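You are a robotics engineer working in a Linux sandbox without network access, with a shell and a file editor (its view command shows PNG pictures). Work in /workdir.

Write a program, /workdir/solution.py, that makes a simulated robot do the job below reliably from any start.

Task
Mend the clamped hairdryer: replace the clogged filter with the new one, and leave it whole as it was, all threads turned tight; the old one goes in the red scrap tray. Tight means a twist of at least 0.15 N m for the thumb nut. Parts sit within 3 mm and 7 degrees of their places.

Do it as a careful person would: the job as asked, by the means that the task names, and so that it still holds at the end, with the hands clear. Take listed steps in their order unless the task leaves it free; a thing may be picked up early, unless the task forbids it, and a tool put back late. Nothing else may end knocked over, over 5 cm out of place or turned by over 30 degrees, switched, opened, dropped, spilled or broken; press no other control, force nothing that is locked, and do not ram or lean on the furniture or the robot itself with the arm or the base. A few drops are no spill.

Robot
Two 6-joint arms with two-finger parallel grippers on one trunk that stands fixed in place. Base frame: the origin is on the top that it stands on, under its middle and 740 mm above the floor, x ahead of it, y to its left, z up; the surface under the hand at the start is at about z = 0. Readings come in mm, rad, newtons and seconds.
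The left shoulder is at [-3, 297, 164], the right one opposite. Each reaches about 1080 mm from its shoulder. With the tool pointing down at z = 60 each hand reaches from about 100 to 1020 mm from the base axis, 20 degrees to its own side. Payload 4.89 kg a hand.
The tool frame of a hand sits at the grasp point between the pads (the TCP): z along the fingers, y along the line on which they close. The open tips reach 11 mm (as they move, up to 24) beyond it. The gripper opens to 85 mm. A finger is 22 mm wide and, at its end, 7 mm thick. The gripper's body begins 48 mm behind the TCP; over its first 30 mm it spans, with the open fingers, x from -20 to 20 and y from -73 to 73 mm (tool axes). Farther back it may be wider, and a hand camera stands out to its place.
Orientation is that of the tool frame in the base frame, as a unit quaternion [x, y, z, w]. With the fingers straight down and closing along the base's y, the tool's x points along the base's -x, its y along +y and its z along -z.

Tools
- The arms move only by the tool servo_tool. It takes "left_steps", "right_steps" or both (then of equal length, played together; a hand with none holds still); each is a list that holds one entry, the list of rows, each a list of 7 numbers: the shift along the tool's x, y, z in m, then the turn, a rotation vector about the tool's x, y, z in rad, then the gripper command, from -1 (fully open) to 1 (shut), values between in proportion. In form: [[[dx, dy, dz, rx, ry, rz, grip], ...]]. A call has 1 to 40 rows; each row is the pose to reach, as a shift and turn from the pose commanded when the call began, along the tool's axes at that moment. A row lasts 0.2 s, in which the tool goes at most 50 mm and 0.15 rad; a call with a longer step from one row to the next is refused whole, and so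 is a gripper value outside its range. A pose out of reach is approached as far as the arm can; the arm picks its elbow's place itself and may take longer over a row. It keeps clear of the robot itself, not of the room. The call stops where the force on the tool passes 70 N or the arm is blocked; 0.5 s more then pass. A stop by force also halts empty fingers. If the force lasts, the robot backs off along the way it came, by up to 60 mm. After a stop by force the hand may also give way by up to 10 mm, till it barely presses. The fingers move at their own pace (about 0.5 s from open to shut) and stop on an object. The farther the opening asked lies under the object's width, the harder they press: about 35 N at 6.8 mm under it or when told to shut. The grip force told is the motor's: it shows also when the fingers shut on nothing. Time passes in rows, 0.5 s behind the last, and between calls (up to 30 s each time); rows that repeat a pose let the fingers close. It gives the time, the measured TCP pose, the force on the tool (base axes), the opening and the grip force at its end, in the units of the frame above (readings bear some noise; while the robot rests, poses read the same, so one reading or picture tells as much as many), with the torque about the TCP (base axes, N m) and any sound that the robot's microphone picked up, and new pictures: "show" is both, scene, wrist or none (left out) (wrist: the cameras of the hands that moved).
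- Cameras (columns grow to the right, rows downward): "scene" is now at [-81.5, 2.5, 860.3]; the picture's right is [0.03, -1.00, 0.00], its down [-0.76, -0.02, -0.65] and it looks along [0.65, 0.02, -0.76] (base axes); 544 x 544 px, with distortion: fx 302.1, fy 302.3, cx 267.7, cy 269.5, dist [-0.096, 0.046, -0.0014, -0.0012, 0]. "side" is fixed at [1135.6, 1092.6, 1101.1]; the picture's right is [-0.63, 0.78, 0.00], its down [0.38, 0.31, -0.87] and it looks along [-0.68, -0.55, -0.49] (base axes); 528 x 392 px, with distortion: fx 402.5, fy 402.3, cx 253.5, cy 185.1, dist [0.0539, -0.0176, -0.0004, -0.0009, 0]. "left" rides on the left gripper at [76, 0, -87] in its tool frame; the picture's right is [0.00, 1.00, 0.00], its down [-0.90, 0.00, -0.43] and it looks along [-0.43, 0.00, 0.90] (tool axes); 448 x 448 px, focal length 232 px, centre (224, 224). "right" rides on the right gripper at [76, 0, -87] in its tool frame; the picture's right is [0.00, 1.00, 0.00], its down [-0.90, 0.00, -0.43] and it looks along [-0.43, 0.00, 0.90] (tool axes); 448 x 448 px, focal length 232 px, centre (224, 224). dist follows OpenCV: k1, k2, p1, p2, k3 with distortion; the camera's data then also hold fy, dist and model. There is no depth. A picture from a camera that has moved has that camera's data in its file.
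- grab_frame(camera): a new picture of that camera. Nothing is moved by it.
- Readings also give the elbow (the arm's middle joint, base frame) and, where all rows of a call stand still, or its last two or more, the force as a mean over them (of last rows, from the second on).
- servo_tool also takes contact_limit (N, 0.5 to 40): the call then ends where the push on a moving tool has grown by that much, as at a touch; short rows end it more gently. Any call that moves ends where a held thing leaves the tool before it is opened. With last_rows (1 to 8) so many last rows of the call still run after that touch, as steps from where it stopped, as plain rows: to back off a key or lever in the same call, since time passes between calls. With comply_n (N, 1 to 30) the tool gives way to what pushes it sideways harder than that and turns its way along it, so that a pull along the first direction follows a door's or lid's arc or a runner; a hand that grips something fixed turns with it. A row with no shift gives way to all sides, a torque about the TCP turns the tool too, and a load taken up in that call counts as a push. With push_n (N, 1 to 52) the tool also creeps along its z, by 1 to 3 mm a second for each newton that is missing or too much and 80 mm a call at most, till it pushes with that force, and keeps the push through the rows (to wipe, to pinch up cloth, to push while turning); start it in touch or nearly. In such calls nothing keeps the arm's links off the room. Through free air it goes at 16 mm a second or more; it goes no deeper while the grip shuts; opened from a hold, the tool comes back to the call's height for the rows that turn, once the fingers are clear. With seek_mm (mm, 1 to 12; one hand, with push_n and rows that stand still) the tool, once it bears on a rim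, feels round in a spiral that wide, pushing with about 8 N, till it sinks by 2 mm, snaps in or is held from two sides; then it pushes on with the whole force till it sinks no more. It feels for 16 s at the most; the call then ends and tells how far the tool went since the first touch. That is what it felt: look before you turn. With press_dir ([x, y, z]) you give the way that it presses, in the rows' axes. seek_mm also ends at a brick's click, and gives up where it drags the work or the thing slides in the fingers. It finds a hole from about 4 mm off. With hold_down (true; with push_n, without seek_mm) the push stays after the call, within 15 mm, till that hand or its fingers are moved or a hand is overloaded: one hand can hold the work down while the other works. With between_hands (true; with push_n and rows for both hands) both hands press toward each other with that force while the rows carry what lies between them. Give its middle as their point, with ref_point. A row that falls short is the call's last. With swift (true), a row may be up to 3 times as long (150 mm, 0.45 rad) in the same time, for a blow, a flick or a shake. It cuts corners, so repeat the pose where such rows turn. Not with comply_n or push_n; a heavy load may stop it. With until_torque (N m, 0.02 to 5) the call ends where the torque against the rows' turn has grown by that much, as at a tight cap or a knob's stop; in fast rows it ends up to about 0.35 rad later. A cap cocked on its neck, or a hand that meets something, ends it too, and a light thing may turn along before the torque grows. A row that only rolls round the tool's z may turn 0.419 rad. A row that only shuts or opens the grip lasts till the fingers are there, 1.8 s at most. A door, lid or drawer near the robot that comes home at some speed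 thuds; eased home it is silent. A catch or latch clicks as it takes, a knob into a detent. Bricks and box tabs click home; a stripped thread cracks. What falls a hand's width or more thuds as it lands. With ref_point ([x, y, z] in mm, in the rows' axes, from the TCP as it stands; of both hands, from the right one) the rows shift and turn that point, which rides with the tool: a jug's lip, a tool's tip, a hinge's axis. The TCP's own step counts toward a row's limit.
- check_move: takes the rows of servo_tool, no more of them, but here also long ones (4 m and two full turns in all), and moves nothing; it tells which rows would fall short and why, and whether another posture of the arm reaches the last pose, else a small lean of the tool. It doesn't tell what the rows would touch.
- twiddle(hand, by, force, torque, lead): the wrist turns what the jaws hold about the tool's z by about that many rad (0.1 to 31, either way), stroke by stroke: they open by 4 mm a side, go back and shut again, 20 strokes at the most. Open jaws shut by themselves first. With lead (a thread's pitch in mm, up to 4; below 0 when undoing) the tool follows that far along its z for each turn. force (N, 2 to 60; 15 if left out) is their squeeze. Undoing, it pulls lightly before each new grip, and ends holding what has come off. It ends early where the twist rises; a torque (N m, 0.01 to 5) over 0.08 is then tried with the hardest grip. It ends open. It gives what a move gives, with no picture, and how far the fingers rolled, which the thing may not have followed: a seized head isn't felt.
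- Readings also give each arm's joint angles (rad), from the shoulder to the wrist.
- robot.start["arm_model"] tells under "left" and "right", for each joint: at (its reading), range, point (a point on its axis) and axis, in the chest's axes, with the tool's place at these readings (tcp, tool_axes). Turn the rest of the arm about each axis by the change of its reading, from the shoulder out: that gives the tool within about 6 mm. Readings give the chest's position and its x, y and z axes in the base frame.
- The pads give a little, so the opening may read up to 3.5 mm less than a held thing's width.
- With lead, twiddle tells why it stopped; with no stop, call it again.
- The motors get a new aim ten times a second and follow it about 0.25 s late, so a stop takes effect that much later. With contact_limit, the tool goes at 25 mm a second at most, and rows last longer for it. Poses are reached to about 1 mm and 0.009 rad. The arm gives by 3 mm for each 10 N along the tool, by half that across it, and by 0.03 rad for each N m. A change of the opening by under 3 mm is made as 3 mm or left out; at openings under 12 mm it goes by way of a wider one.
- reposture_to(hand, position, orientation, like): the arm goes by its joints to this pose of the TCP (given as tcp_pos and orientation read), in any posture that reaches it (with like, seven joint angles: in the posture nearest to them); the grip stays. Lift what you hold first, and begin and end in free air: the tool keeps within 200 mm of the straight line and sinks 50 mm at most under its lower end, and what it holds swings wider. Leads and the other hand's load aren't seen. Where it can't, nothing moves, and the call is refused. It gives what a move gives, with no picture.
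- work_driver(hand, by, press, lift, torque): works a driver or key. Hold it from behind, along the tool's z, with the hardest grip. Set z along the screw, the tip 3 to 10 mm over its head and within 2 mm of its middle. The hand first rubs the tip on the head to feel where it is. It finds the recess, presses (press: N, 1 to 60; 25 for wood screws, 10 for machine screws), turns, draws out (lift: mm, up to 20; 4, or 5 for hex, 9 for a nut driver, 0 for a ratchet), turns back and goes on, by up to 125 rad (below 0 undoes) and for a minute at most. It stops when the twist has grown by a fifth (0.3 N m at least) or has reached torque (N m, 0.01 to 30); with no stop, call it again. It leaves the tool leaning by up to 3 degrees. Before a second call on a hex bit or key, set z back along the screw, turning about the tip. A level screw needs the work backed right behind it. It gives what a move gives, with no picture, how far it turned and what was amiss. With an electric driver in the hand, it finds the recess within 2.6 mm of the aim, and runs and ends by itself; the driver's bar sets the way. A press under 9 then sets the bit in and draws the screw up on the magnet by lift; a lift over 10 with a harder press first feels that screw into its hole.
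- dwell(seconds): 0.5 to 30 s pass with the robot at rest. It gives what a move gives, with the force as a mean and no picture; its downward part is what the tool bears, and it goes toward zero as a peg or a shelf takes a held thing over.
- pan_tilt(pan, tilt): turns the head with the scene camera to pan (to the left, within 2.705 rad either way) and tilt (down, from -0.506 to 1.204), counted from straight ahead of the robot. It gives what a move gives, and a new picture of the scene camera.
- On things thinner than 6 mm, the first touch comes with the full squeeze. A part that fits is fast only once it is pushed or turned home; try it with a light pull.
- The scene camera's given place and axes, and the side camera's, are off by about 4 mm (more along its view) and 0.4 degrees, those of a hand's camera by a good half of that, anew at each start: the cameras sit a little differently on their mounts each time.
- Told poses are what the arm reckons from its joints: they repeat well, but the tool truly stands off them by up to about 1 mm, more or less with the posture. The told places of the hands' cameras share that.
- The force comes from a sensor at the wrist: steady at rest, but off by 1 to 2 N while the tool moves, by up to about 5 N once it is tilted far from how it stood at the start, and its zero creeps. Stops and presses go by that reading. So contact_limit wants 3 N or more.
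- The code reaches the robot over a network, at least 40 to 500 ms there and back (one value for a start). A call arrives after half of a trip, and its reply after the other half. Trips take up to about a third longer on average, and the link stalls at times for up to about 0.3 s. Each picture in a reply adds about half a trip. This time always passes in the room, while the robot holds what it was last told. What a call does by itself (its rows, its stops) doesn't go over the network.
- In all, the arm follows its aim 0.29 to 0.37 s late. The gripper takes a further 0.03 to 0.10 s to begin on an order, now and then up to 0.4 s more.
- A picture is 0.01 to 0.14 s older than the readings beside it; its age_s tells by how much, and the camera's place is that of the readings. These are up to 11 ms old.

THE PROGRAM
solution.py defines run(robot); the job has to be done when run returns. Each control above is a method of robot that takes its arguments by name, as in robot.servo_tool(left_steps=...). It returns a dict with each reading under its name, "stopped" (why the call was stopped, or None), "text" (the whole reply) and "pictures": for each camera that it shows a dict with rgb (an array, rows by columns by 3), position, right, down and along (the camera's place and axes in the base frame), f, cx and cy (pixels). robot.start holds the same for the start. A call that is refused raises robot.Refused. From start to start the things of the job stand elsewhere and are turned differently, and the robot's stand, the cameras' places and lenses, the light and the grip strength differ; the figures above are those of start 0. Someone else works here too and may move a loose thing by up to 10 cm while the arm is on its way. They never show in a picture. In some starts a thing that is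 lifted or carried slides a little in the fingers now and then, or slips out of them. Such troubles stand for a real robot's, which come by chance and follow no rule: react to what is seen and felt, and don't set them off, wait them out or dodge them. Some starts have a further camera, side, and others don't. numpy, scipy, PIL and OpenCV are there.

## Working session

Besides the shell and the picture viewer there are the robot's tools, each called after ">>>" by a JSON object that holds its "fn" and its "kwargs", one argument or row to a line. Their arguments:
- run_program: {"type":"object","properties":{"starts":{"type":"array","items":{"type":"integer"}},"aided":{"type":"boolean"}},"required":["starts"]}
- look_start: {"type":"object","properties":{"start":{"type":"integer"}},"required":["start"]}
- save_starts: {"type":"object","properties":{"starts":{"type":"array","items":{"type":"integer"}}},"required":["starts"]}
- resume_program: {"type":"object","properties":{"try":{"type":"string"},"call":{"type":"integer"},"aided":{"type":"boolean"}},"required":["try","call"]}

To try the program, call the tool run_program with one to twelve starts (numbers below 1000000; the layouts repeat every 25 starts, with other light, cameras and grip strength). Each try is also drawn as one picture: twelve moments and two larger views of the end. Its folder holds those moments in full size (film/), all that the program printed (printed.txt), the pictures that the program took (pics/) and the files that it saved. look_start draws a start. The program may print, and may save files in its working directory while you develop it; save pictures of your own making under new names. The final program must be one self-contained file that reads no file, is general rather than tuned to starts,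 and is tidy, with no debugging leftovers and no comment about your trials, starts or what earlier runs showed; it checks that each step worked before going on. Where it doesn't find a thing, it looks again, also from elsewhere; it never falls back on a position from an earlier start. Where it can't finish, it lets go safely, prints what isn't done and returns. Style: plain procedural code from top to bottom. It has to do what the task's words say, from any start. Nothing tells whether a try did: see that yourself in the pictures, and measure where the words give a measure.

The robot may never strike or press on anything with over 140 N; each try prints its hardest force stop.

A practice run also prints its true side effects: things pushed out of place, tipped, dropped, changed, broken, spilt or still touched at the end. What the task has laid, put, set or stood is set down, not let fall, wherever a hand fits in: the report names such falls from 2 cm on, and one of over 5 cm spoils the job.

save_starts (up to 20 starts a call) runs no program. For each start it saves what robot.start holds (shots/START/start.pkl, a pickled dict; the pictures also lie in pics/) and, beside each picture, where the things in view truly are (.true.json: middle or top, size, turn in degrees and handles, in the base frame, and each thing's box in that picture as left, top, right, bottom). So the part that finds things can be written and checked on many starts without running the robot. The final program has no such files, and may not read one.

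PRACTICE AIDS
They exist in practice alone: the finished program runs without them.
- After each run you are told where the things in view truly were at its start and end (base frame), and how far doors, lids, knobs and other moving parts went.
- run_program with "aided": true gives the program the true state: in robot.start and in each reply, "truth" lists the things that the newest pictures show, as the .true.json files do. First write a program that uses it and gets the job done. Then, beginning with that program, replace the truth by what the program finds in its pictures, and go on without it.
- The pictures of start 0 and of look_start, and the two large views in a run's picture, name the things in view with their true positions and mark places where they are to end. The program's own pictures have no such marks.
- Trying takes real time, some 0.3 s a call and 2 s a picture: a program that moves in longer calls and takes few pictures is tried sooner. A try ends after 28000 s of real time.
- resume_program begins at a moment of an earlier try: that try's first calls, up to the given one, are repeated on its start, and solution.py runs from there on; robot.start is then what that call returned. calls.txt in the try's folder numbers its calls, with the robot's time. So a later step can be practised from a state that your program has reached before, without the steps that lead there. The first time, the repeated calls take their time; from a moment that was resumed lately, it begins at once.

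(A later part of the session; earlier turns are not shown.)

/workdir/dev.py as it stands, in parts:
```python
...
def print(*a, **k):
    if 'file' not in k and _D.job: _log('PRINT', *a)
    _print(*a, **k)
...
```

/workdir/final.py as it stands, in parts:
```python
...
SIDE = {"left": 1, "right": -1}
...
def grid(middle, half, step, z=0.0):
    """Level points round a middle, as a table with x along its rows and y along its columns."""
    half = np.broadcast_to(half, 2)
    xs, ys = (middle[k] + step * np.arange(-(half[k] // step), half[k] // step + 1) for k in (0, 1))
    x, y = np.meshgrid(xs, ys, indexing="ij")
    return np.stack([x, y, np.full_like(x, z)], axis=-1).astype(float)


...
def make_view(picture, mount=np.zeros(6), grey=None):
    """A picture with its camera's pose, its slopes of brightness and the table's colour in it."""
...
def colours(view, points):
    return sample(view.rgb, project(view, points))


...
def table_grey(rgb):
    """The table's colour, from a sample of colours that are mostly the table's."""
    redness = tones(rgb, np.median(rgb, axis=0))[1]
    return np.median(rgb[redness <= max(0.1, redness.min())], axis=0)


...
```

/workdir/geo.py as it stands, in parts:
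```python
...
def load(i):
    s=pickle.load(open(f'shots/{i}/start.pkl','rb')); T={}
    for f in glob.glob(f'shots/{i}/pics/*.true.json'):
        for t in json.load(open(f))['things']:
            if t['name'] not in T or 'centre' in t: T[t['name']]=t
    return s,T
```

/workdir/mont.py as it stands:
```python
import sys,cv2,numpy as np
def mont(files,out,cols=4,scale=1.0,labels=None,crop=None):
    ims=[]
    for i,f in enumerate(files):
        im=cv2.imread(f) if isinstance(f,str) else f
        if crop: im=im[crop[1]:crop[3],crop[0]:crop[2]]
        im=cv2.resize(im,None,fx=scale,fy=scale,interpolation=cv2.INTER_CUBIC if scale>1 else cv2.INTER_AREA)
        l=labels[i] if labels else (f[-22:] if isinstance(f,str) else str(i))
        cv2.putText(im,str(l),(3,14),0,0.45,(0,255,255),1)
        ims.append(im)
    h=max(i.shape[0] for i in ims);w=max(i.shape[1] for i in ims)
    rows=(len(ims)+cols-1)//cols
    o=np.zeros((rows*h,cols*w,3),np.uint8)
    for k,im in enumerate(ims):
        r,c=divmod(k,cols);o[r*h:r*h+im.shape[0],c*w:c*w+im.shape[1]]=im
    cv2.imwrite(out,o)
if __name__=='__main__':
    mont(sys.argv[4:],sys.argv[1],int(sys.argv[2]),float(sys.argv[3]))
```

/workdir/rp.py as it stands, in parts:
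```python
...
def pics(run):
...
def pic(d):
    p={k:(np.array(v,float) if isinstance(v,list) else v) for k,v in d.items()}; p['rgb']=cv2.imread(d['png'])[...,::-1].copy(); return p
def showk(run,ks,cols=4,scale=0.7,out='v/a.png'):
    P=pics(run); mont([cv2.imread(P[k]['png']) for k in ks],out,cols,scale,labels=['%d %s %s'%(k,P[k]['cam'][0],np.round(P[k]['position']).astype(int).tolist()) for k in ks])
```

```bash
cd /workdir && cat src/f_grasp.py src/g_steps.py
```

```text
# ---------------------------------------------------------------- room for the hand

def dryer_gap(job, points, top=NUT_TOP):
    """How far points keep from the dryer, built up to a height, and from its stud and clamp."""
    local = into_frame(points, job.axis, job.handle)
    gaps = []
    for start, end in DRYER_RODS:
        way = (end - start)[:3]
        share = np.clip((local - start[:3]) @ way / (way @ way), 0, 1)
        nearest = start + share[..., None] * (end - start)
        gaps.append(np.linalg.norm(local - nearest[..., :3], axis=-1) - nearest[..., 3])
    stud = np.maximum(distance(points, job.axis) - STUD_RADIUS, points[..., 2] - STUD_TOP)
    return np.minimum(np.maximum(np.min(gaps, axis=0), points[..., 2] - top), stud)


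def gap(job, name, points):
    """How far points keep from everything but one part."""
    height = points[..., 2]
    gaps = [height, dryer_gap(job, points, PARTS[name].seat if on_dryer(job, job.poses[name]) else NUT_TOP),
            leaflet_gap(job.layout.leaflet, points), np.maximum(off_plate(job, points), height - PLATE_TOP)]
    for kind, tray in job.trays.items():
        rim = outside_rectangle(into_frame(points, tray.middle, tray.yaw), TRAY_HALF)
        gaps += [np.maximum(rim, height - TRAY_FLOOR), np.maximum(abs(rim + 2) - 3, height - TRAY_RIMS[kind])]
    for other, pose in job.poses.items():
        if other != name and not on_dryer(job, pose):
            top = pose.middle[2] + rest_height(other, pose.turn)
            gaps.append(np.maximum(distance(points, pose.middle) - PARTS[other].radius - 2, height - top))
    return np.min(gaps, axis=0)


def hand_balls(hand, place, turn, opening, width):
    """Middles and radii of balls that fill the hand, its camera and its wrist, as the fingers shut to a width."""
    tip, side = tip_reach(width), opening / 2
    finger = [(x, y + 3.5, tip - 3.5, 3.5) for x in (-7.5, 0, 7.5) for y in np.linspace(side, width / 2, 3)]
    finger += [(-5, side + 5, tip - 14, 6), (5, side + 5, tip - 14, 6), (0, side + 9, tip - 30, 12),
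               (0, side + 14, -30, 16), (0, 53, -63, 20), (0, 20, -63, 20)]
    balls = np.array(finger + [(x, -y, z, radius) for x, y, z, radius in finger] + [
        (0, 0, -110, 42), (0, 0, -170, 46), (0, 0, -242, 62), (*CAMERA, 28), (45, 0, -105, 28)])
    middles = place + turn.apply(balls[:, :3])
    wrist, arm = middles[-3], spin(-SIDE[hand] * swing(hand, middles[-3]))
    outward = arm.apply([0, SIDE[hand], 0])
    housing = wrist + 100 * SIDE[hand] * np.cross(outward, turn.apply(UP))
    return np.vstack([middles, housing, housing + 127 * outward]), np.append(balls[:, 3], [62, 62])


def hand_room(job, hand, name, place, yaw, lean, opening, width):
    """How far the hand keeps from other things in a pose and on its way out; far below zero if out of reach."""
    turn = attitude(yaw, lean)
    way = np.linspace(place, gate(place, turn), 4)
    way = np.vstack([way, np.linspace(way[-1], [*way[-1, :2], TRAVEL_HEIGHT], 5)[1:]])
    rooms = []
    for part_of_way in (way[:3], way[3:]):
        balls, radii = hand_balls(hand, part_of_way[0], turn, opening, width)
        balls = balls + (part_of_way - part_of_way[0])[:, None]
        spans = np.linalg.norm(balls[:, -1] - SHOULDERS[hand], axis=1)
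        wound = SIDE[hand] * yaw + swing(hand, balls[0, -2])
        if abs(wound) > 2.95 or spans.min() < FOLD or spans.max() > STRETCH + 20:
            return -np.inf
        rooms.append((gap(job, name, balls) - radii).min())
    return min(rooms)


def passes_low(job, place, turn):
    """Whether the hand and its part have room over a place at every height down to the carrying height."""
    name = job.held.name
    width, place = 2 * PARTS[name].radius, np.array([*place[:2], CARRY_HEIGHT])
    balls, radii = hand_balls(job.hand, place, turn, width, width)
    balls = np.vstack([balls, place + turn.apply([[-20, 0, 17], [20, 0, 17]])])
    column = np.outer(np.arange(0, TRAVEL_HEIGHT - CARRY_HEIGHT, 20), UP)
    return (gap(job, name, balls + column[:, None]) - np.append(radii, [10, 10])).min() > 22


def righting_lean(name, axis):
    """The hand's lean that stands a part, with this axis in the tool frame, most nearly upright; and the tilt left."""
    choices = []
    for sense in (1,) if name in (COVER, NUT) else (1, -1):
        needed = np.arctan2(sense * axis[0], -sense * axis[2])
        lean = np.clip(needed, -0.4, 1.0) if abs(needed) > 0.12 else 0.0
        choices.append((lean, abs(needed - lean)))
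    return min(choices, key=lambda choice: choice[1])


def plan_grasps(job, hand, name, pose):
    """The ways to take a part across its rim with room for the hand, the plainest first."""
    part, axis = PARTS[name], pose.turn.apply(UP)
    if on_stud(job, name, pose):
        return [SimpleNamespace(place=pose.middle + part.reach * UP, yaw=0.0, lean=0.0, opening=2 * part.radius + 14)]
    width = part.shut if name in FOAM else 2 * part.radius
    if np.hypot(axis[0], axis[1]) < 0.12:
        yaws, middle = YAWS, pose.middle
    else:
        yaws, middle = wrap(np.arctan2(axis[1], axis[0]) + np.array([0, np.pi])), pose.middle - 2.5 * UP
    grasps = []
    for yaw, lean in product(yaws, (0.0, -0.25, 0.25, -0.5, 0.5, 0.75, 1.0)):
        turn = attitude(yaw, lean)
        cost = 6 * abs(lean) + 0.4 * abs(yaw) + 10 * righting_lean(name, turn.apply(axis, inverse=True))[1]
        for higher, spare in ((0, 14), (0, 8), (3, 14), (3, 8), (6, 14), (6, 8)):
            place, opening = middle + higher * UP - part.reach * turn.apply(UP), 2 * part.radius + spare
            room = hand_room(job, hand, name, place, yaw, lean, opening, width)
            if room > -1 and higher < rest_height(name, pose.turn) + 11 * abs(np.sin(lean)):
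                grasps.append(SimpleNamespace(place=place, yaw=yaw, lean=lean, opening=opening,
                                              cost=cost + 0.4 * higher - 0.1 * spare + 5 * max(0, 1 - room)))
    return sorted(grasps, key=lambda grasp: grasp.cost)


def plan_drags(job, name, pose):
    """The ways to lay shut fingertips on a part and draw it toward the wrist, into the most open place first."""
    top = pose.middle + (rest_height(name, pose.turn) + 4) * UP
    rim = pose.middle + circle(PARTS[name].radius, count=12)[0]
    drags = []
    for hand, yaw, lean in product(SIDE, YAWS, (0.5, -0.5, 0.75, -0.75, 1.0)):
        place = top - attitude(yaw, lean).apply([-11 * np.sign(lean), 0, tip_reach(0)])
        pull = spin(yaw).apply([DRAG * np.sign(lean), 0, 0])
        room = min(hand_room(job, hand, name, place + share * pull, yaw, lean, 0, 0) for share in (0, 0.5, 1))
        if room > 1 and plan_values(job.layout.inland, job.layout.places, top + pull) > 60:
            free = np.mean([gap(job, name, rim + share * pull).min() for share in (0.2, 0.4, 0.7, 1)])
            merit = free + 0.1 * dryer_gap(job, top + pull + 90 * UP) + 0.5 * min(room, 8) - abs(yaw) - abs(lean)
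            drags.append(SimpleNamespace(hand=hand, place=place, yaw=yaw, lean=lean, opening=0.0,
                                         pull=pull, merit=merit))
    return sorted(drags, key=lambda drag: -drag.merit)


def parking_costs(job, hand, name):
    """The free places on a hand's side of the table, and how awkward each is to reach."""
    layout = job.layout
    places = layout.places[layout.room > 45]
    places = places[SIDE[hand] * (places[:, 1] - job.axis[1]) > 0]
    places = places[(dryer_gap(job, places + HANDLE_HEIGHT * UP) > 104) & (leaflet_gap(layout.leaflet, places) > 90)]
    places = places[into_frame(places, layout.leaflet.middle, layout.leaflet.yaw)[:, 0] > 30]
    for kind in job.trays:
        places = places[~in_tray(job, kind, places, -55)]
    for other, pose in job.poses.items():
        places = places if other == name else places[distance(places, pose.middle) > 95]
    cramped = np.maximum(0, 90 - plan_values(layout.room, layout.places, places))
    brink = np.maximum(0, 130 - plan_values(layout.inland, layout.places, places))
    outward = np.maximum(0, -0.2 - swing(hand, places))
    return places, 0.4 * distance(places, job.axis) + 3 * (cramped + brink) + 1000 * outward


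def roomier_hand(job):
    """The hand on whose side three parts are set aside more easily."""
    def awkwardness(hand):
        places, costs = parking_costs(job, hand, NUT)
        for _ in range(2):
            if len(places):
                apart = distance(places, places[costs.argmin()]) > 95
                places, costs = places[apart], costs[apart]
        return costs.min(initial=np.inf)

    return min(SIDE, key=awkwardness)


# ---------------------------------------------------------------- taking and putting

def held_pose(job, view=None):
    """Where the held part is: as it was taken or, given a view, as it has slid along the fingers or across them."""
    place, turn = tool_pose(job, job.hand)
    name = job.held.name
    pose = make_pose(place + turn.apply(job.held.middle), turn * job.held.turn)
    if view is None:
        return pose
    squeeze = job.state[job.hand + "_width"] / (2 * PARTS[name].radius) if name in FOAM else 1.0
    scale = turn.as_matrix() @ np.diag([1, squeeze, 1]) @ turn.as_matrix().T
    points, tangents = outline(name, pose, view.eye)
    edges = points @ scale, tangents @ scale
    (middle, score), (aside, aside_score) = (
        best_place(view, edges, pose.middle + turn.apply(shifts.reshape(3, -1).T), 0.12)
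        for shifts in (np.mgrid[0:1, -1.5:1.6:0.25, -12:12.1:0.5], np.mgrid[-8:8.1:0.5, -1:1.1, -8:8.1]))
    middle = aside if aside_score > score + 0.12 else middle
    return make_pose(middle, pose.turn, edge_score(view, edges, middle)[0])


def check_hold(job):
    """Make sure that the part is still between the fingers, and note where it fell if not."""
    name, hand = job.held.name, job.hand
    if name in FOAM:
        holds = job.state[hand + "_grip_force"] > 0.9 or held_pose(job, look(job, hand)).score > 0.45
    else:
        holds = job.state[hand + "_width"] > PARTS[name].shut + 3
    if not holds:
        job.poses[name], job.held = held_pose(job), None
        raise Mishap("it slipped out of the fingers")


def choose_grasp(job, hand, name, pose):
    """The plainest grasp or, after the fingers have met something, another."""
    grasps = plan_grasps(job, hand, name, pose)
    if not grasps:
        raise Blocked("the hand has no room to take it where it lies")
    return grasps[min(7 * job.bumps, len(grasps) - 1)]


def approach(job, hand, grasp, from_above):
    """Bring the open hand in line with a grasp, a little short of it."""
    turn = attitude(grasp.yaw, grasp.lean)
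    short = grasp.place - 40 * turn.apply(UP)
    job.openings[hand] = grasp.opening
    if from_above:
        entry = gate(short, turn)
        travel(job, hand, entry, grasp.yaw)
        if grasp.lean:
            move(job, hand, [*entry[:2], TRAVEL_HEIGHT], grasp.yaw, grasp.lean)
        creep(job, hand, entry, grasp.yaw, grasp.lean)
    creep(job, hand, short, grasp.yaw, grasp.lean)


def drag_out(job, name, pose, drag):
    """Draw a part out of a cramped place with the shut fingertips pressed lightly on its top."""
    approach(job, drag.hand, drag, True)
    move(job, drag.hand, drag.place, drag.yaw, drag.lean, step=4, touch=5)
    back = tool_pose(job, drag.hand)[1].inv()
    shares = np.linspace(-0.3, 1, 40).clip(0)
    rows = [[*back.apply(share * drag.pull / 1000), 0, 0, 0, grip_value(0)] for share in shares]
    servo(job, drag.hand, rows, push_n=5, press_dir=back.apply(-UP).tolist())
    job.poses[name], job.bumps = make_pose(pose.middle + drag.pull, pose.turn), 0


def taking_hand(job, name, pose, over_dryer):
    """The given hand for a part on the dryer; else the nearer one that has room. A cramped part is drawn out first."""
    if on_dryer(job, pose):
        return over_dryer
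    near, pose = hand_for(job, pose.middle), laid(job, name, pose, 0.22)
    hand = next((hand for hand in (near, OTHER[near]) if plan_grasps(job, hand, name, pose)), None)
    drags = plan_drags(job, name, pose) if not hand or job.bumps > 1 else []
    if drags:
        drag_out(job, name, pose, drags[min(2 * job.bumps, len(drags) - 1)])
        raise Mishap("it lay in a cramped place and has been drawn out")
    return hand or near


def reach_for(job, hand, name, pose):
    """Put the open fingers round a part, and tell its pose as seen from close by."""
    views = pose.views
    if not on_dryer(job, pose):
        note_trays(job, views[0], pose.middle)
    pose = laid(job, name, pose, 0.1 if on_dryer(job, pose) else 0.22)
    first = choose_grasp(job, hand, name, pose)
    approach(job, hand, first, True)

    view = look(job, hand)
    pose = confirm(job, name, [view, *views], recentre(view, name, pose, 6))
    if not pose or pose_score([view], name, pose) < 0.3:
        raise Mishap("it is no longer where it was seen")
    pose = recentre(view, name, laid(job, name, pose, 0.1), 2.4)
    grasp = choose_grasp(job, hand, name, pose)
    approach(job, hand, grasp, abs(grasp.yaw - first.yaw) + abs(grasp.lean - first.lean) > 0.3)
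    if not move(job, hand, grasp.place, grasp.yaw, grasp.lean, step=4, touch=5):
        settle(job, hand, grasp.place, grasp.yaw, grasp.lean)
        return pose
    place, turn = tool_pose(job, hand)
    if np.linalg.norm(place - grasp.place) > 2.5:
        raise Blocked("the fingers met something on the way")
    move(job, hand, place - 1.5 * turn.apply(UP), grasp.yaw, grasp.lean)
    return pose


def note_held(job, hand, name, pose):
    place, turn = tool_pose(job, hand)
    middle = turn.apply(pose.middle - place, inverse=True) * (1, 0, 1)
    job.held = SimpleNamespace(name=name, middle=middle, turn=turn.inv() * pose.turn)


def clearing_height(job):
    """The height of the TCP at which the held part passes over the stud."""
    return STUD_TOP + 11 + job.held.middle[2] + rest_height(job.held.name, FINGERS_DOWN * job.held.turn)


def check_loose(job):
    """Try the held nut with a light pull, and leave it if it turns out to be on the stud after all."""
    hand = job.hand
    place, angles = tool_pose(job, hand)[0], tool_angles(job, hand)
    if move(job, hand, place + 6 * UP, *angles, step=2, touch=6):
        move(job, hand, place, *angles, step=2)
        follow_dryer(job, hand, held_pose(job).middle)
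        release(job)
        raise Mishap("it is still on its thread")


def lift(job):
    """Raise the held part off the stud or the table."""
    middle = held_pose(job).middle
    rise(job, job.hand, clearing_height(job) if middle[2] > 145 else CARRY_HEIGHT)
    check_hold(job)


def byway(job, place):
    """The point beside the dryer by which the held part goes to or from a place: off the handle, facing the table."""
    layout, axis = job.layout, np.array([*job.axis, HANDLE_HEIGHT])

    def risk(angle):
        bend = axis + spin(angle).apply([BYWAY, 0, 0])
        beyond = axis + np.stack([arc(radius, 0, angle + np.linspace(-0.9, 0.9, 9))[0] for radius in (120, 190, 260)])
        off_table = plan_values(layout.inland, layout.places, beyond) < 20
        over_dryer = dryer_gap(job, np.linspace(bend, [*place[:2], HANDLE_HEIGHT], 40)) < PARTS[job.held.name].radius
        return 600 * off_table.mean() + distance(bend, place) * (0.1 + over_dryer.mean())

    return axis + spin(min(YAWS, key=risk)).apply([BYWAY, 0, 0])


def carry(job, aim, yaw=0.0, lean=0.0):
    """Bring the lifted part over a place."""
    near, far = sorted((tool_pose(job, job.hand)[0], aim), key=lambda end: distance(end, job.axis))
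    if distance(near, job.axis) < 20 and distance(far, job.axis) > BYWAY:
        carry_straight(job, byway(job, far))
    carry_straight(job, aim, yaw, lean)


def carry_straight(job, aim, yaw=0.0, lean=0.0):
    """Carry the part along a line, low over the table and high only where something is in the way."""
    hand, high = job.hand, clearing_height(job)
    way, angles = np.linspace(tool_pose(job, hand)[0][:2], aim[:2], 40), tool_angles(job, hand)
    low = np.array([passes_low(job, point, FINGERS_DOWN) for point in way])
    for k, end in ((0, angles), (-1, (yaw, lean))):
        low[k] = all(passes_low(job, way[k], attitude(*between)) for between in np.linspace(end, (0, 0), 9))
    corners = [(*way[k], CARRY_HEIGHT if low[k] else high) for k in (0, -1)]
    if not low.all():
        first, last = np.flatnonzero(~low)[[0, -1]]
        up = [(*way[first - 1], height) for height in (CARRY_HEIGHT, high)] if low[0] else []
        down = [(*way[last + 1], height) for height in (high, CARRY_HEIGHT)] if low[-1] else []
        corners[1:1] = up + down
    for corner, turning in [(corners[0], angles), *product(corners, [(0, 0)]), (corners[-1], (yaw, lean))]:
        place, turn = tool_pose(job, hand)
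        if np.linalg.norm(place - corner) > 3 or (turn.inv() * attitude(*turning)).magnitude() > 0.05:
            move(job, hand, corner, *turning, step=30)
            check_hold(job)


def pick(job, hand, name, pose):
    """Take a part and lift it clear."""
    pose = reach_for(job, hand, name, pose)
    if recentre(look(job, hand), name, pose, 3).score < 0.25:
        raise Mishap("it is no longer where it was seen")
    if name in FOAM:
        set_fingers(job, hand, PARTS[name].shut, rows=16)
        command(job, "dwell", seconds=1.5)
    else:
        set_fingers(job, hand, PARTS[name].shut)
    note_held(job, hand, name, pose)
    if name == NUT and on_dryer(job, pose):
        check_loose(job)
    lift(job)


def release(job):
    """Open the fingers where they are and draw the hand back."""
    name = job.held.name
    job.poses[name], job.held = held_pose(job), None
    set_fingers(job, job.hand, 2 * PARTS[name].radius + 12, rows=4)
    rise(job, job.hand)


def standing_aim(job, place, yaw, lean):
    """Where the TCP is when the held part touches down on a place."""
    turn = attitude(yaw, lean)
    return place + rest_height(job.held.name, turn * job.held.turn) * UP - turn.apply(job.held.middle)


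def set_down(job, place, yaw=0.0, lean=0.0):
    """Carry the held part to a place and lower it until it touches."""
    aim = standing_aim(job, place, yaw, lean)
    entry = gate(aim, attitude(yaw, lean))
    carry(job, entry, yaw, lean)
    if lean:
        creep(job, job.hand, entry, yaw, lean)
    creep(job, job.hand, aim + 20 * UP, yaw, lean)
    check_hold(job)
    move(job, job.hand, aim - 3 * UP, yaw, lean, step=1.5, touch=3)
    release(job)


def park(job, righting=True):
    """Stand the held part on a free place; if righting, as nearly upright as the hand can lean."""
    name, hand = job.held.name, job.hand
    lean = righting_lean(name, job.held.turn.apply(UP))[0] if righting else 0.0
    width = 2 * PARTS[name].radius
    places, costs = parking_costs(job, hand, name)
    for place, yaw in product(places[costs.argsort()][200 * job.bumps::40], YAWS):
        if hand_room(job, hand, name, standing_aim(job, place, yaw, lean), yaw, lean, width + 12, width) > -3:
            return set_down(job, place, yaw, lean)
    raise Blocked("there is no free place for it")


def let_go(job):
    """Leave the working hand empty and clear of the work."""
    for _ in range(3):
        try:
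            if job.held:
                lift(job)
                park(job, righting=False)
            if job.hand:
                stand_up(job, job.hand)
            return
        except Mishap as mishap:
            print(f"While letting go: {mishap}.")
    raise Trouble(f"the {job.hand} hand cannot be drawn clear")


def put_on_stud(job):
    """Thread the held part onto the stud and lower it as far as it goes."""
    name, hand = job.held.name, job.hand
    part = PARTS[name]
    carry(job, job.studs[hand] - (held_pose(job).middle - tool_pose(job, hand)[0]))
    pose = held_pose(job, look(job, hand))
    if pose.score < 0.3:
        raise Mishap("it does not sit straight between the fingers")
    over = job.studs[hand] + (part.height / 2 + 4) * UP - (pose.middle - tool_pose(job, hand)[0])
    seated = over[2] - (STUD_TOP + 4 - part.seat)
    move(job, hand, over, step=8)
    settle(job, hand, over)
    heights, low_enough = [over[2]], seated + (NUT_LEAD_IN if name == NUT else 4)
    while len(heights) < 3 or heights[-1] < heights[-2] - 2:
        move(job, hand, [*tool_pose(job, hand)[0][:2], seated - 2], step=1.5, touch=3)
        if tool_pose(job, hand)[0][2] > low_enough:
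            servo(job, hand, [[0, 0, 0, 0, 0, 0, grip_value(job.openings[hand])]] * 5,
                  push_n=3 if name in FOAM else 6, seek_mm=4)
        heights.append(tool_pose(job, hand)[0][2])
        if heights[-1] <= low_enough:
            return
    raise Mishap("its hole did not find the stud")


def is_square(job):
    """Whether the held part stands upright in a hand whose fingers point down."""
    return job.held.turn.apply(UP)[2] < -0.99


# ---------------------------------------------------------------- the thumb nut

def turn_nut(job, hand, way):
    """Turn the nut on (way 1) or off (way -1) for a while; tell why the turning ended."""
    job.held = None
    stopped = command(job, "twiddle", hand=hand, by=31 * way, force=20, lead=1.0 * way, torque=0.3 if way > 0 else 0.6)
    width = job.state[hand + "_width"]
    if width < 2 * PARTS[NUT].radius + 2 and width > PARTS[NUT].shut + 3:
        job.openings[hand] = PARTS[NUT].shut
        note_held(job, hand, NUT, make_pose(tool_pose(job, hand)[0] - PARTS[NUT].reach * UP))
    else:
        job.openings[hand] = 2 * PARTS[NUT].radius + 14
    return stopped or ""


def resists(job, hand):
    """Try the nut with a firm grip and a slow turn: does it bear a twist of 0.22 N m?"""
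    set_fingers(job, hand, PARTS[NUT].shut)
    grip = grip_value(job.openings[hand])
    stopped = servo(job, hand, [[0, 0, 0, 0, 0, 0.012 * k, grip] for k in range(1, 41)], until_torque=0.22)
    set_fingers(job, hand, 2 * PARTS[NUT].radius + 14)
    return "torque" in (stopped or "")


# ---------------------------------------------------------------- the steps
# Each looks for its part, returns True if it is where it belongs, and otherwise brings it nearer to that.

def take_bearings(job, name):
    survey(job)
    for hand, kind in (("left", "scrap"), ("right", "spares")):
        calibrate(job, hand)
        place = job.trays[kind].middle
        note_trays(job, look_from(job, hand, place + (60, 0, 0)), place)
    job.poses.update({part: home_pose(job, part) for part in (name, COVER, SCREEN, OLD)})
    job.main = roomier_hand(job)
    return True


def set_aside(job, name):
    pose = find(job, name, job.main)
    if not on_dryer(job, pose) and not in_tray(job, "scrap", pose.middle):
        return True
    if name == NUT and on_stud(job, name, pose):
        reach_for(job, job.main, NUT, pose)
        turn_nut(job, job.main, -1)
        if not job.held:
            return False
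        lift(job)
    else:
        pick(job, taking_hand(job, name, pose, job.main), name, pose)
    park(job)
    return False


def scrap(job, name):
    pose = find(job, name, "left")
    tray = job.trays["scrap"].middle
    note_trays(job, look_from(job, "left", tray + (60, 0, 0)), tray)
    if in_tray(job, "scrap", pose.middle, 24) and pose.middle[2] < 22:
        return True
    hand = taking_hand(job, name, pose, "left")
    pick(job, hand, name, pose)
    if not is_square(job):
        park(job)
    elif hand == "left":
        set_down(job, job.trays["scrap"].middle + TRAY_FLOOR * UP)
    else:
        # The right arm cannot reach down into the scrap tray, so it hands the filter over by way of the stud.
        put_on_stud(job)
        release(job)
    return False


def mount(job, name, pose):
    """Take a part and lower it over the stud; one that lay askew is set down upright instead."""
    hand = taking_hand(job, name, pose, job.hand)
    note_stud(job, hand)
    pick(job, hand, name, pose)
    if is_square(job):
        put_on_stud(job)
    else:
        park(job)


def fit(job, name):
    pose = find(job, name, job.hand)
    if at_home(job, name, pose):
        return True
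    mount(job, name, pose)
    if job.held:
        release(job)
    return False


def screw_on(job, name):
    pose = find(job, name, job.hand)
    if on_stud(job, name, pose):
        reach_for(job, job.hand, name, pose)
        if job.nut_stopped and at_home(job, name, pose):
            job.nut_stopped = resists(job, job.hand)
            return job.nut_stopped
        if job.nut_stopped:
            turn_nut(job, job.hand, -1)
            job.nut_stopped = False
            if job.held:
                raise Mishap("it jammed before it was home")
            return False
    else:
        mount(job, name, pose)
        if not job.held:
            return False
        job.poses[name] = held_pose(job)
    job.nut_stopped = "twist" in turn_nut(job, job.hand, 1)
    return False


def persist(job, step, name):
    """Repeat a step until it finds its work done."""
    job.bumps = job.vain_searches = mishaps = 0
    for _ in range(24):
        try:
            if step(job, name):
                return
            job.bumps = 0
        except Mishap as mishap:
            print(f"The {name}: {mishap}.")
            let_go(job)
            job.bumps, mishaps = job.bumps + isinstance(mishap, Blocked), mishaps + 1
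            if mishaps == 9:
                break
    raise Trouble(f"the {name} would not go where it belongs")


STEPS = (
    ("find the dryer and the trays", take_bearings, NUT),
    ("undo the thumb nut", set_aside, NUT),
    ("take off the intake cover", set_aside, COVER),
    ("take off the lint screen", set_aside, SCREEN),
    ("put the clogged filter in the scrap tray", scrap, OLD),
    ("fit the new filter", fit, NEW),
    ("refit the lint screen", fit, SCREEN),
    ("refit the intake cover", fit, COVER),
    ("screw the thumb nut tight", screw_on, NUT),
    ("see that the clogged filter is still in the scrap tray", scrap, OLD),
)


def run(robot):
    job = SimpleNamespace(
        robot=robot, state=robot.start, hand=None, held=None, nut_stopped=False, bumps=0, vain_searches=0,
        poses={}, greys={}, studs={},
        mounts={hand: np.zeros(6) for hand in SIDE}, openings={hand: 85.0 for hand in SIDE})
    to_do = list(STEPS)
    try:
        while to_do:
            persist(job, *to_do[0][1:])
            to_do.pop(0)
    except (Mishap, Trouble, robot.Refused) as trouble:
        print(f"Stopped: {trouble}.")
    try:
        let_go(job)
        if job.hand:
            rest(job, job.hand)
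    except (Mishap, Trouble, robot.Refused) as trouble:
        print(f"The hands could not be drawn clear: {trouble}.")
    print("Not done: " + "; ".join(step[0] for step in to_do) + "." if to_do else "The hairdryer is mended.")
```

```bash
cd /workdir && cat t36.py t26.py rp.py mk.sh dev.py surv.py ed.py; ls; ls runs 2>/dev/null | tail -50
```

```text
from rp import *
import sys, final as Fi
run=sys.argv[1]; P=pics(run); ks=sorted(P)[:6]; ims=[cv2.imread(P[k]['png'])[:267] for k in ks[:2][::-1]]
ims=[np.hstack(ims)]; ims[0]=cv2.resize(ims[0],(533*2,318))
row=[]
for a in range(0,len(ks),2):
    loc={}
    def tr(frame,ev,arg):
        if frame.f_code.co_name!='read_layout': return None
        def inner(frame,ev,arg):
            if ev=='return': loc.update(frame.f_locals)
            return inner
        return inner
    vs=[make_view(pic(P[k])) for k in ks[a:a+2]]
    sys.settrace(tr); L=Fi.read_layout(vs); sys.settrace(None)
    print(a,L is not None,'table',loc['table'].sum()*9,'leaflet',loc.get('leaflet'),'red',loc['red'].max() if 'red' in loc else None,'dryer',len(loc.get('dryer',[]))*9,'spares',loc.get('spares'),'grey',loc['grey'])
    pl=loc['places']; rgb=np.where(pl[...,1:2]>0,colours(vs[0],pl),colours(vs[1],pl)).astype(np.uint8)[...,::-1].copy()
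    for m,col in ((loc['table'],(0,255,0)),(loc['warmth']<-0.35,(255,0,0)),(loc['redness']>0.3,(255,0,255))):
        cv2.drawContours(rgb,cv2.findContours(m.astype(np.uint8),cv2.RETR_LIST,cv2.CHAIN_APPROX_NONE)[0],-1,col,1)
    print('  warmth at spare',plan_values(loc['warmth'],pl,grid((538,-272),18,9)).round(2).ravel())
    row.append(rgb[::-1,::-1].copy())
cv2.imwrite('v/a.png',np.vstack([ims[0],np.hstack(row[:2])]))
from dv import *
import glob,json,old_final as O, final as Fi
ims=[];labs=[];E=[]
def truth(n):
    tr={}
    for m in (n%25,1000+n%25,1025+n%25,1050+n%25):
        for f in glob.glob(f'shots/{m}/pics/*.true.json'):
            for t in json.load(open(f))['things']:
                if 'centre' in t: tr[t['name']]=t
    return tr
seen={}
_rl=Fi.read_leaflet
def rl(table,l,places): seen.update(table=table,places=places); seen["foot"]=r=_rl(table,l,places); return r
Fi.read_leaflet=rl
only=[int(a) for a in sys.argv[2:]]
for d in sorted(sum([glob.glob(f'runs/{r}_*') for r in sys.argv[1].split(',')],[])):
  n=int(d[14:]); ps=pickle.load(open(d+'/survey.pkl','rb'))
  if only and n not in only: continue
  for k in range(0,len(ps),2):
    vs=[make_view(p) for p in ps[k:k+2]]; t0=time.time(); L=Fi.read_layout(vs); t0=time.time()-t0; tr=truth(n)
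    H=O.read_layout(make_view(pickle.load(open(f'shots/{n%25}/start.pkl','rb'))['pictures']['scene']))
    if L is None: print(n,k,'NONE',seen['foot'])
    else:
        t=tr.get('dryer leaflet',dict(centre=[np.nan]*3,yaw=np.nan)); q=into_frame(np.array(t['centre']),L.leaflet.middle,L.leaflet.yaw); qh=into_frame(np.array(t['centre']),H.leaflet.middle,H.leaflet.yaw)
        E.append([n,k,distance(L.axis,tr[NUT]['centre']),distance(L.scrap,tr['red scrap tray']['centre']),distance(L.spare,tr[NEW]['centre']),*q[:2],np.degrees(L.leaflet.yaw)-(t['yaw']-90),L.leaflet.score,*qh[:2],(L.inland>0).sum()/(H.inland>0).sum(),t0])
    if k==0 or only:
        P_=seen['places']
        rgb=np.where(P_[...,1:2]>0,colours(vs[0],P_),colours(vs[1],P_)).astype(np.uint8)[...,::-1].copy()
        for m,col in ((H.inland>0,(255,0,0)),(hull(seen['table']),(0,0,255)),(seen['table'],(0,255,0)),(leaflet_gap(seen['foot'],P_)<0,(255,0,255))):
            cv2.drawContours(rgb,cv2.findContours(m.astype(np.uint8),cv2.RETR_LIST,cv2.CHAIN_APPROX_NONE)[0],-1,col,1)
        for p in (L.axis,L.scrap,L.spare) if L else ():
            c=((p[:2]-P_[0,0,:2])/CELL).astype(int); cv2.circle(rgb,(int(c[1]),int(c[0])),3,(0,255,255),-1)
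        ims.append(rgb[::-1,::-1].copy()); labs.append(str(n))
E=np.array(E); print('n k axis scrap spare qx qy yaw score headqx qy area time')
print(E.round(1) if len(E)<15 else np.array([np.nanmin(E,0),np.nanmedian(E,0),np.nanmax(E,0)]))
mont(ims[:12],'v/a.png',3,0.9,labels=labs)
"""load the pictures of a clean run"""
import json,glob,os,re
from final import *
from mont import mont
np.set_printoptions(precision=1,suppress=True,linewidth=200)
def pics(run):
    out={}
    for f in sorted(glob.glob(f'runs/{run}/pics/*.json'),key=lambda f:int(os.path.basename(f).split('_')[0])):
        if '.true' in f: continue
        k,cam=os.path.basename(f)[:-5].split('_'); 
        if cam not in('left','right') or int(k)==0: continue
        d=json.load(open(f)); d=d.get('camera',d) if isinstance(d.get('camera'),dict) else d
        d['png']=f[:-5]+'.png'; d['cam']=cam; out[int(k)]=d
    return out
def pic(d):
    p={k:(np.array(v,float) if isinstance(v,list) else v) for k,v in d.items()}; p['rgb']=cv2.imread(d['png'])[...,::-1].copy(); return p
def showk(run,ks,cols=4,scale=0.7,out='v/a.png'):
    P=pics(run); mont([cv2.imread(P[k]['png']) for k in ks],out,cols,scale,labels=['%d %s %s'%(k,P[k]['cam'][0],np.round(P[k]['position']).astype(int).tolist()) for k in ks])
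#!/bin/sh
cat src/a_head.py src/b_vision.py src/c_survey.py src/d_motion.py src/e_find.py src/f_grasp.py src/g_steps.py > final.py
cat final.py "$@" > solution.py
python -m pyflakes final.py 2>/dev/null; python -c "import solution"; wc -l final.py


# ======== development hooks
import pickle as _pk, time as _tm, traceback as _tb
np.set_printoptions(precision=1, suppress=True, linewidth=200)
_D = SimpleNamespace(pics=[], f=None, truth=None, job=None)
def _log(*a):
    if _D.f is None: _D.f = open('dev.txt', 'w')
    print('%6.1f' % (_D.job.state['time'] if _D.job else 0), *a, file=_D.f, flush=True)
def _tru(name):
    for t in _D.truth or []:
        if t['name'] == name: return t
def _err(name, pose):
    t = _tru(name)
    s = '%s tilt %.1f sc %.2f' % (pose.middle, np.degrees(tilt(pose.turn)), pose.score)
    return s + (' ERR %s ttilt %s' % (pose.middle - t['centre'], t['tilt']) if t and 'centre' in t else '')
def look(job, hand):
    r = job.robot.grab_frame(camera=hand); _D.truth = r.get('truth'); _D.job = job
    p = r['pictures'][hand]
    _D.pics.append(dict(cam=hand, pic=p, mount=job.mounts[hand], grey=job.greys.get(hand), truth=_D.truth, t=job.state['time'],
                        tcp=job.state[hand + '_tcp_pos'], ori=job.state[hand + '_orientation'], w=job.state[hand + '_width'], held=job.held and job.held.name))
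    return make_view(p, job.mounts[hand], job.greys.get(hand))
def _wrap(name, after):
    f = globals()[name]
    def g(*a, **k):
        r = f(*a, **k); after(r, *a, **k); return r
    globals()[name] = g
def _cmd(r, job, control, **k):
    _D.job = job; job.calls = getattr(job, 'calls', 0) + 1
    if r or control == 'twiddle' or 'seek_mm' in k or 'until_torque' in k:
        h = k.get('hand') or ('left' if 'left_steps' in k else 'right'); s = job.state
        _log('   ', control, h, np.array(s[h + '_tcp_pos']), 'F', s[h + '_wrist_force'], 'T', s[h + '_torque'], 'w', s[h + '_width'], s[h + '_grip_force'], 'seek' * ('seek_mm' in k), (r or '')[:90])
_wrap('command', _cmd)
_wrap('find', lambda r, job, name, hand: _log('find', name, 'pic', len(_D.pics) - 1, _err(name, r)))
_wrap('confirm', lambda r, job, name, views, pose: r is None and _log('  reject', name, 'pic', len(_D.pics) - 1, _err(name, pose)))
_wrap('held_pose', lambda r, job, view=None: view is not None and _log('  held', job.held.name, 'pic', len(_D.pics) - 1, 'slide', r.middle - held_pose(job).middle, 'w', job.state[job.hand + '_width'], job.state[job.hand + '_grip_force'], _err(job.held.name, r)))
_wrap('centre_edges', lambda r, view, edges, guess, half: half == 3.2 and _log('  stud', r[0], 'off', r[0] - guess, '%.2f' % r[1]))
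_wrap('calibrate', lambda r, job, hand: _log('cal', hand, job.mounts[hand][:3], np.degrees(job.mounts[hand][3:]), job.axis, 'handle %.0f' % np.degrees(job.handle), (_tru('clamped hairdryer') or {}).get('yaw'), (_tru(NUT) or {}).get('centre')))
_wrap('read_tray', lambda r, view, kind, guess, half: _log('  tray', kind, r and (r.middle[:2], round(np.degrees(r.yaw))), [(t.get('centre'), t['yaw']) for t in _D.truth or [] if kind in t['name']]))
_wrap('plan_grasps', lambda r, job, hand, name, pose: _log('  grasps', hand, len(r), r and 'yaw %.2f lean %.2f open %.0f z %.1f cost %.1f' % (r[0].yaw, r[0].lean, r[0].opening, r[0].place[2], getattr(r[0], 'cost', 0))))
_wrap('recentre', lambda r, view, name, pose, half: _log('  recheck', half, name, 'pic', len(_D.pics) - 1, r.middle - pose.middle, _err(name, r)))
_wrap('set_down', lambda r, job, place, yaw=0, lean=0: _log('  set down', job.hand, place, 'yaw %.2f lean %.2f' % (yaw, lean), 'swing %.2f' % swing(job.hand, place)))
_move = move
def move(job, hand, place, yaw=0.0, lean=0.0, **k):
    try: return _move(job, hand, place, yaw, lean, **k)
    except Blocked:
        _log('  BLOCKED', np.array(place), '%.2f %.2f' % (yaw, lean), 'at', tool_pose(job, hand)[0], '%.2f %.2f' % tool_angles(job, hand), job.state[hand + '_joint angles'], job.state['text'][:200].replace('\n', ' ')); raise
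_print = print
def print(*a, **k):
    if 'file' not in k and _D.job: _log('PRINT', *a)
    _print(*a, **k)
_run = run
def run(robot):
    t0 = _tm.time()
    try: _run(robot)
    except Exception: _print(_tb.format_exc()[-900:])
    _print('pics', len(_D.pics), 'real %.0f cpu %.0f' % (_tm.time() - t0, _tm.process_time()), 'sim %.0f' % _D.job.state['time'])
    _pk.dump(_D.pics, open('pics.pkl', 'wb'))


import pickle as _pk
def run(robot):
    job = SimpleNamespace(robot=robot, state=robot.start, hand=None, held=None, greys={},
        mounts={hand: np.zeros(6) for hand in SIDE}, openings={hand: 85.0 for hand in SIDE})
    out = []
    for ahead, aside, height in ((440, 230, 560), (480, 320, 540), (420, 160, 590)):
        for hand, side in SIDE.items():
            move(job, hand, [ahead, side * aside, height])
        for hand in SIDE:
            out.append(look(job, hand).picture)
    _pk.dump(out, open('survey.pkl', 'wb'))
import re
def sub(f,old,new,cnt=1):
    p='src/'+f+'.py' if not f.endswith('.py') else f; s=open(p).read()
    assert s.count(old)>=1,(f,old[:60]); open(p,'w').write(s.replace(old,new) if cnt==0 else s.replace(old,new,cnt))
def fn(f,name,new):
    """replace a whole top-level function"""
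    p='src/'+f+'.py'; s=open(p).read()
    m=re.search(r'^def '+name+r'\(.*?(?=^\S|\Z)',s[0:],re.S|re.M) if False else None
    i=s.index('\ndef '+name+'(')+1; m=re.search(r'\n\n\n(?=\S)',s[i:]); j=i+m.end() if m else len(s)
    new=new.strip('\n'); open(p,'w').write(s[:i]+((new+('\n\n\n' if m else '\n')) if new else '')+s[j:])
F=('a_head','b_vision','c_survey','d_motion','e_find','f_grasp','g_steps')
def S(old,new):
    hit=[f for f in F if old in open(f'src/{f}.py').read()]; assert len(hit)==1,(hit,old[:70]); sub(hit[0],old,new)
def FN(name,new):
    hit=[f for f in F if '\ndef '+name+'(' in open(f'src/{f}.py').read()]; assert len(hit)==1,name; fn(hit[0],name,new)
c0.npy
dev.py
dv.py
e1.py
e10.py
e11.py
e12.py
e13.py
e14.py
e15.py
e2.py
e3.py
e4.py
e5.py
e6.py
e7.py
e8.py
e9.py
ed.py
final.py
geo.py
lg.sh
lib0.py
m1.py
mk.sh
mont.py
old_final.py
pics
rp.py
runs
shots
solution.py
src
src_e10
src_e12
src_e15
src_e7
stage.py
stage2.py
start0
surv.py
t1.py
t10.py
t11.py
t12.py
t13.py
t14.py
t15.py
t16.py
t17.py
t18.py
t19.py
t2.py
t20.py
t21.py
t22.py
t23.py
t24.py
t25.py
t26.py
t27.py
t28.py
t29.py
t3.py
t30.py
t31.py
t32.py
t33.py
t34.py
t35.py
t36.py
t4.py
t5.py
t6.py
t7.py
t8.py
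t9.py
tb.py
tw.py
v
028_start7
028_start8
028_start9
029_start10
029_start12
029_start13
029_start14
029_start15
029_start16
029_start17
029_start18
029_start19
029_start20
029_start21
029_start22
030_start26
030_start27
030_start28
030_start49
030_start50
030_start51
030_start52
030_start53
030_start55
030_start56
031_start57
031_start58
031_start59
031_start60
031_start61
031_start62
031_start63
031_start64
031_start65
031_start66
031_start67
031_start68
032_start68
033_start1008
033_start1011
033_start118
033_start69
033_start70
033_start71
033_start72
033_start73
033_start74
033_start87
033_start91
033_start93
```

```bash
cd /workdir && cat > t37.py <<'E'
from rp import *
import pickle
R=[]
for d in glob.glob('shots/*'):
    n=int(d[6:]); s=pickle.load(open(d+'/start.pkl','rb'))
    for h in SIDE:
        if h not in s['pictures']: continue
        v=make_view(s['pictures'][h]); pl=grid(v.eye+(120,0,0),(130,260),6); rgb=colours(v,pl).reshape(-1,3)
        g=table_grey(rgb); R.append((g.max(),n,h,g,(rgb.max(1)>250).mean()))
for d in glob.glob('runs/03[0-3]*'):
    P=pics(d[5:]); 
    for k in sorted(P)[:2]:
        v=make_view(pic(P[k])); pl=grid(v.eye+(120,0,0),(130,260),6); rgb=colours(v,pl).reshape(-1,3)
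        g=table_grey(rgb); R.append((g.max(),d[5:],P[k]['cam'],g,(rgb.max(1)>250).mean()))
R.sort(key=lambda r:r[0])
print(len(R),np.percentile([r[0] for r in R],[0,1,5,25,50,75,95,99,100]))
for r in R[:8]+R[-16:]: print(r[1],r[2],r[3],'%.2f'%r[4])
E
python t37.py; cat runs/033_start74/printed.txt; ls runs/033_start74/pics
```

```text
237 [ 94.8 109.3 118.6 146.1 159.9 175.9 201.2 235.6 254. ]
032_start68 right [94.8 91.7 90.1] 0.00
1001 left [ 97.5  97.9 100.9] 0.00
031_start65 right [107.6 106.8 106.6] 0.00
12 left [ 92.4 100.2 112.2] 0.00
1050 left [112.6 109.7 113.1] 0.00
1055 left [102.  110.  114.9] 0.00
030_start55 left [107.5 110.  115.3] 0.00
1034 left [114.7 115.5 113. ] 0.00
1010 right [173.3 181.8 196. ] 0.10
033_start69 right [189.2 188.2 196.7] 0.11
1041 right [199.7 198.5 197.9] 0.14
1012 right [201.1 197.6 198.8] 0.16
1047 right [178.2 185.8 201.6] 0.12
1016 right [201.9 203.1 206.3] 0.21
1035 right [192.7 196.2 206.3] 0.13
24 left [185.2 194.2 211.2] 0.11
1051 right [175.4 200.3 216.6] 0.14
1044 right [220.8 220.  215.2] 0.23
15 right [188.5 205.7 226.3] 0.15
1033 left [221.1 225.7 230.2] 0.22
1026 right [209.4 221.9 233.5] 0.08
14 right [222.7 229.  236.8] 0.15
033_start74 right [219.5 224.4 239.1] 0.27
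20 right [254. 207. 180.] 0.69
Stopped: the dryer, its leaflet, the scrap tray and the new filter are not all in sight.
Not done: find the dryer and the trays; undo the thumb nut; take off the intake cover; take off the lint screen; put the clogged filter in the scrap tray; fit the new filter; refit the lint screen; refit the intake cover; screw the thumb nut tight; see that the clogged filter is still in the scrap tray.
000_left.json
000_left.png
000_right.json
000_right.png
000_scene.json
000_scene.png
000_side.json
000_side.png
003_left.json
003_left.png
004_right.json
004_right.png
008_left.json
008_left.png
009_right.json
009_right.png
014_left.json
014_left.png
015_right.json
015_right.png
```

```bash
cd /workdir && python -c "
from rp import *
P=pics('033_start74'); showk('033_start74',sorted(P)[:6],cols=3,scale=1.0)"
```

```text
(no output)
```

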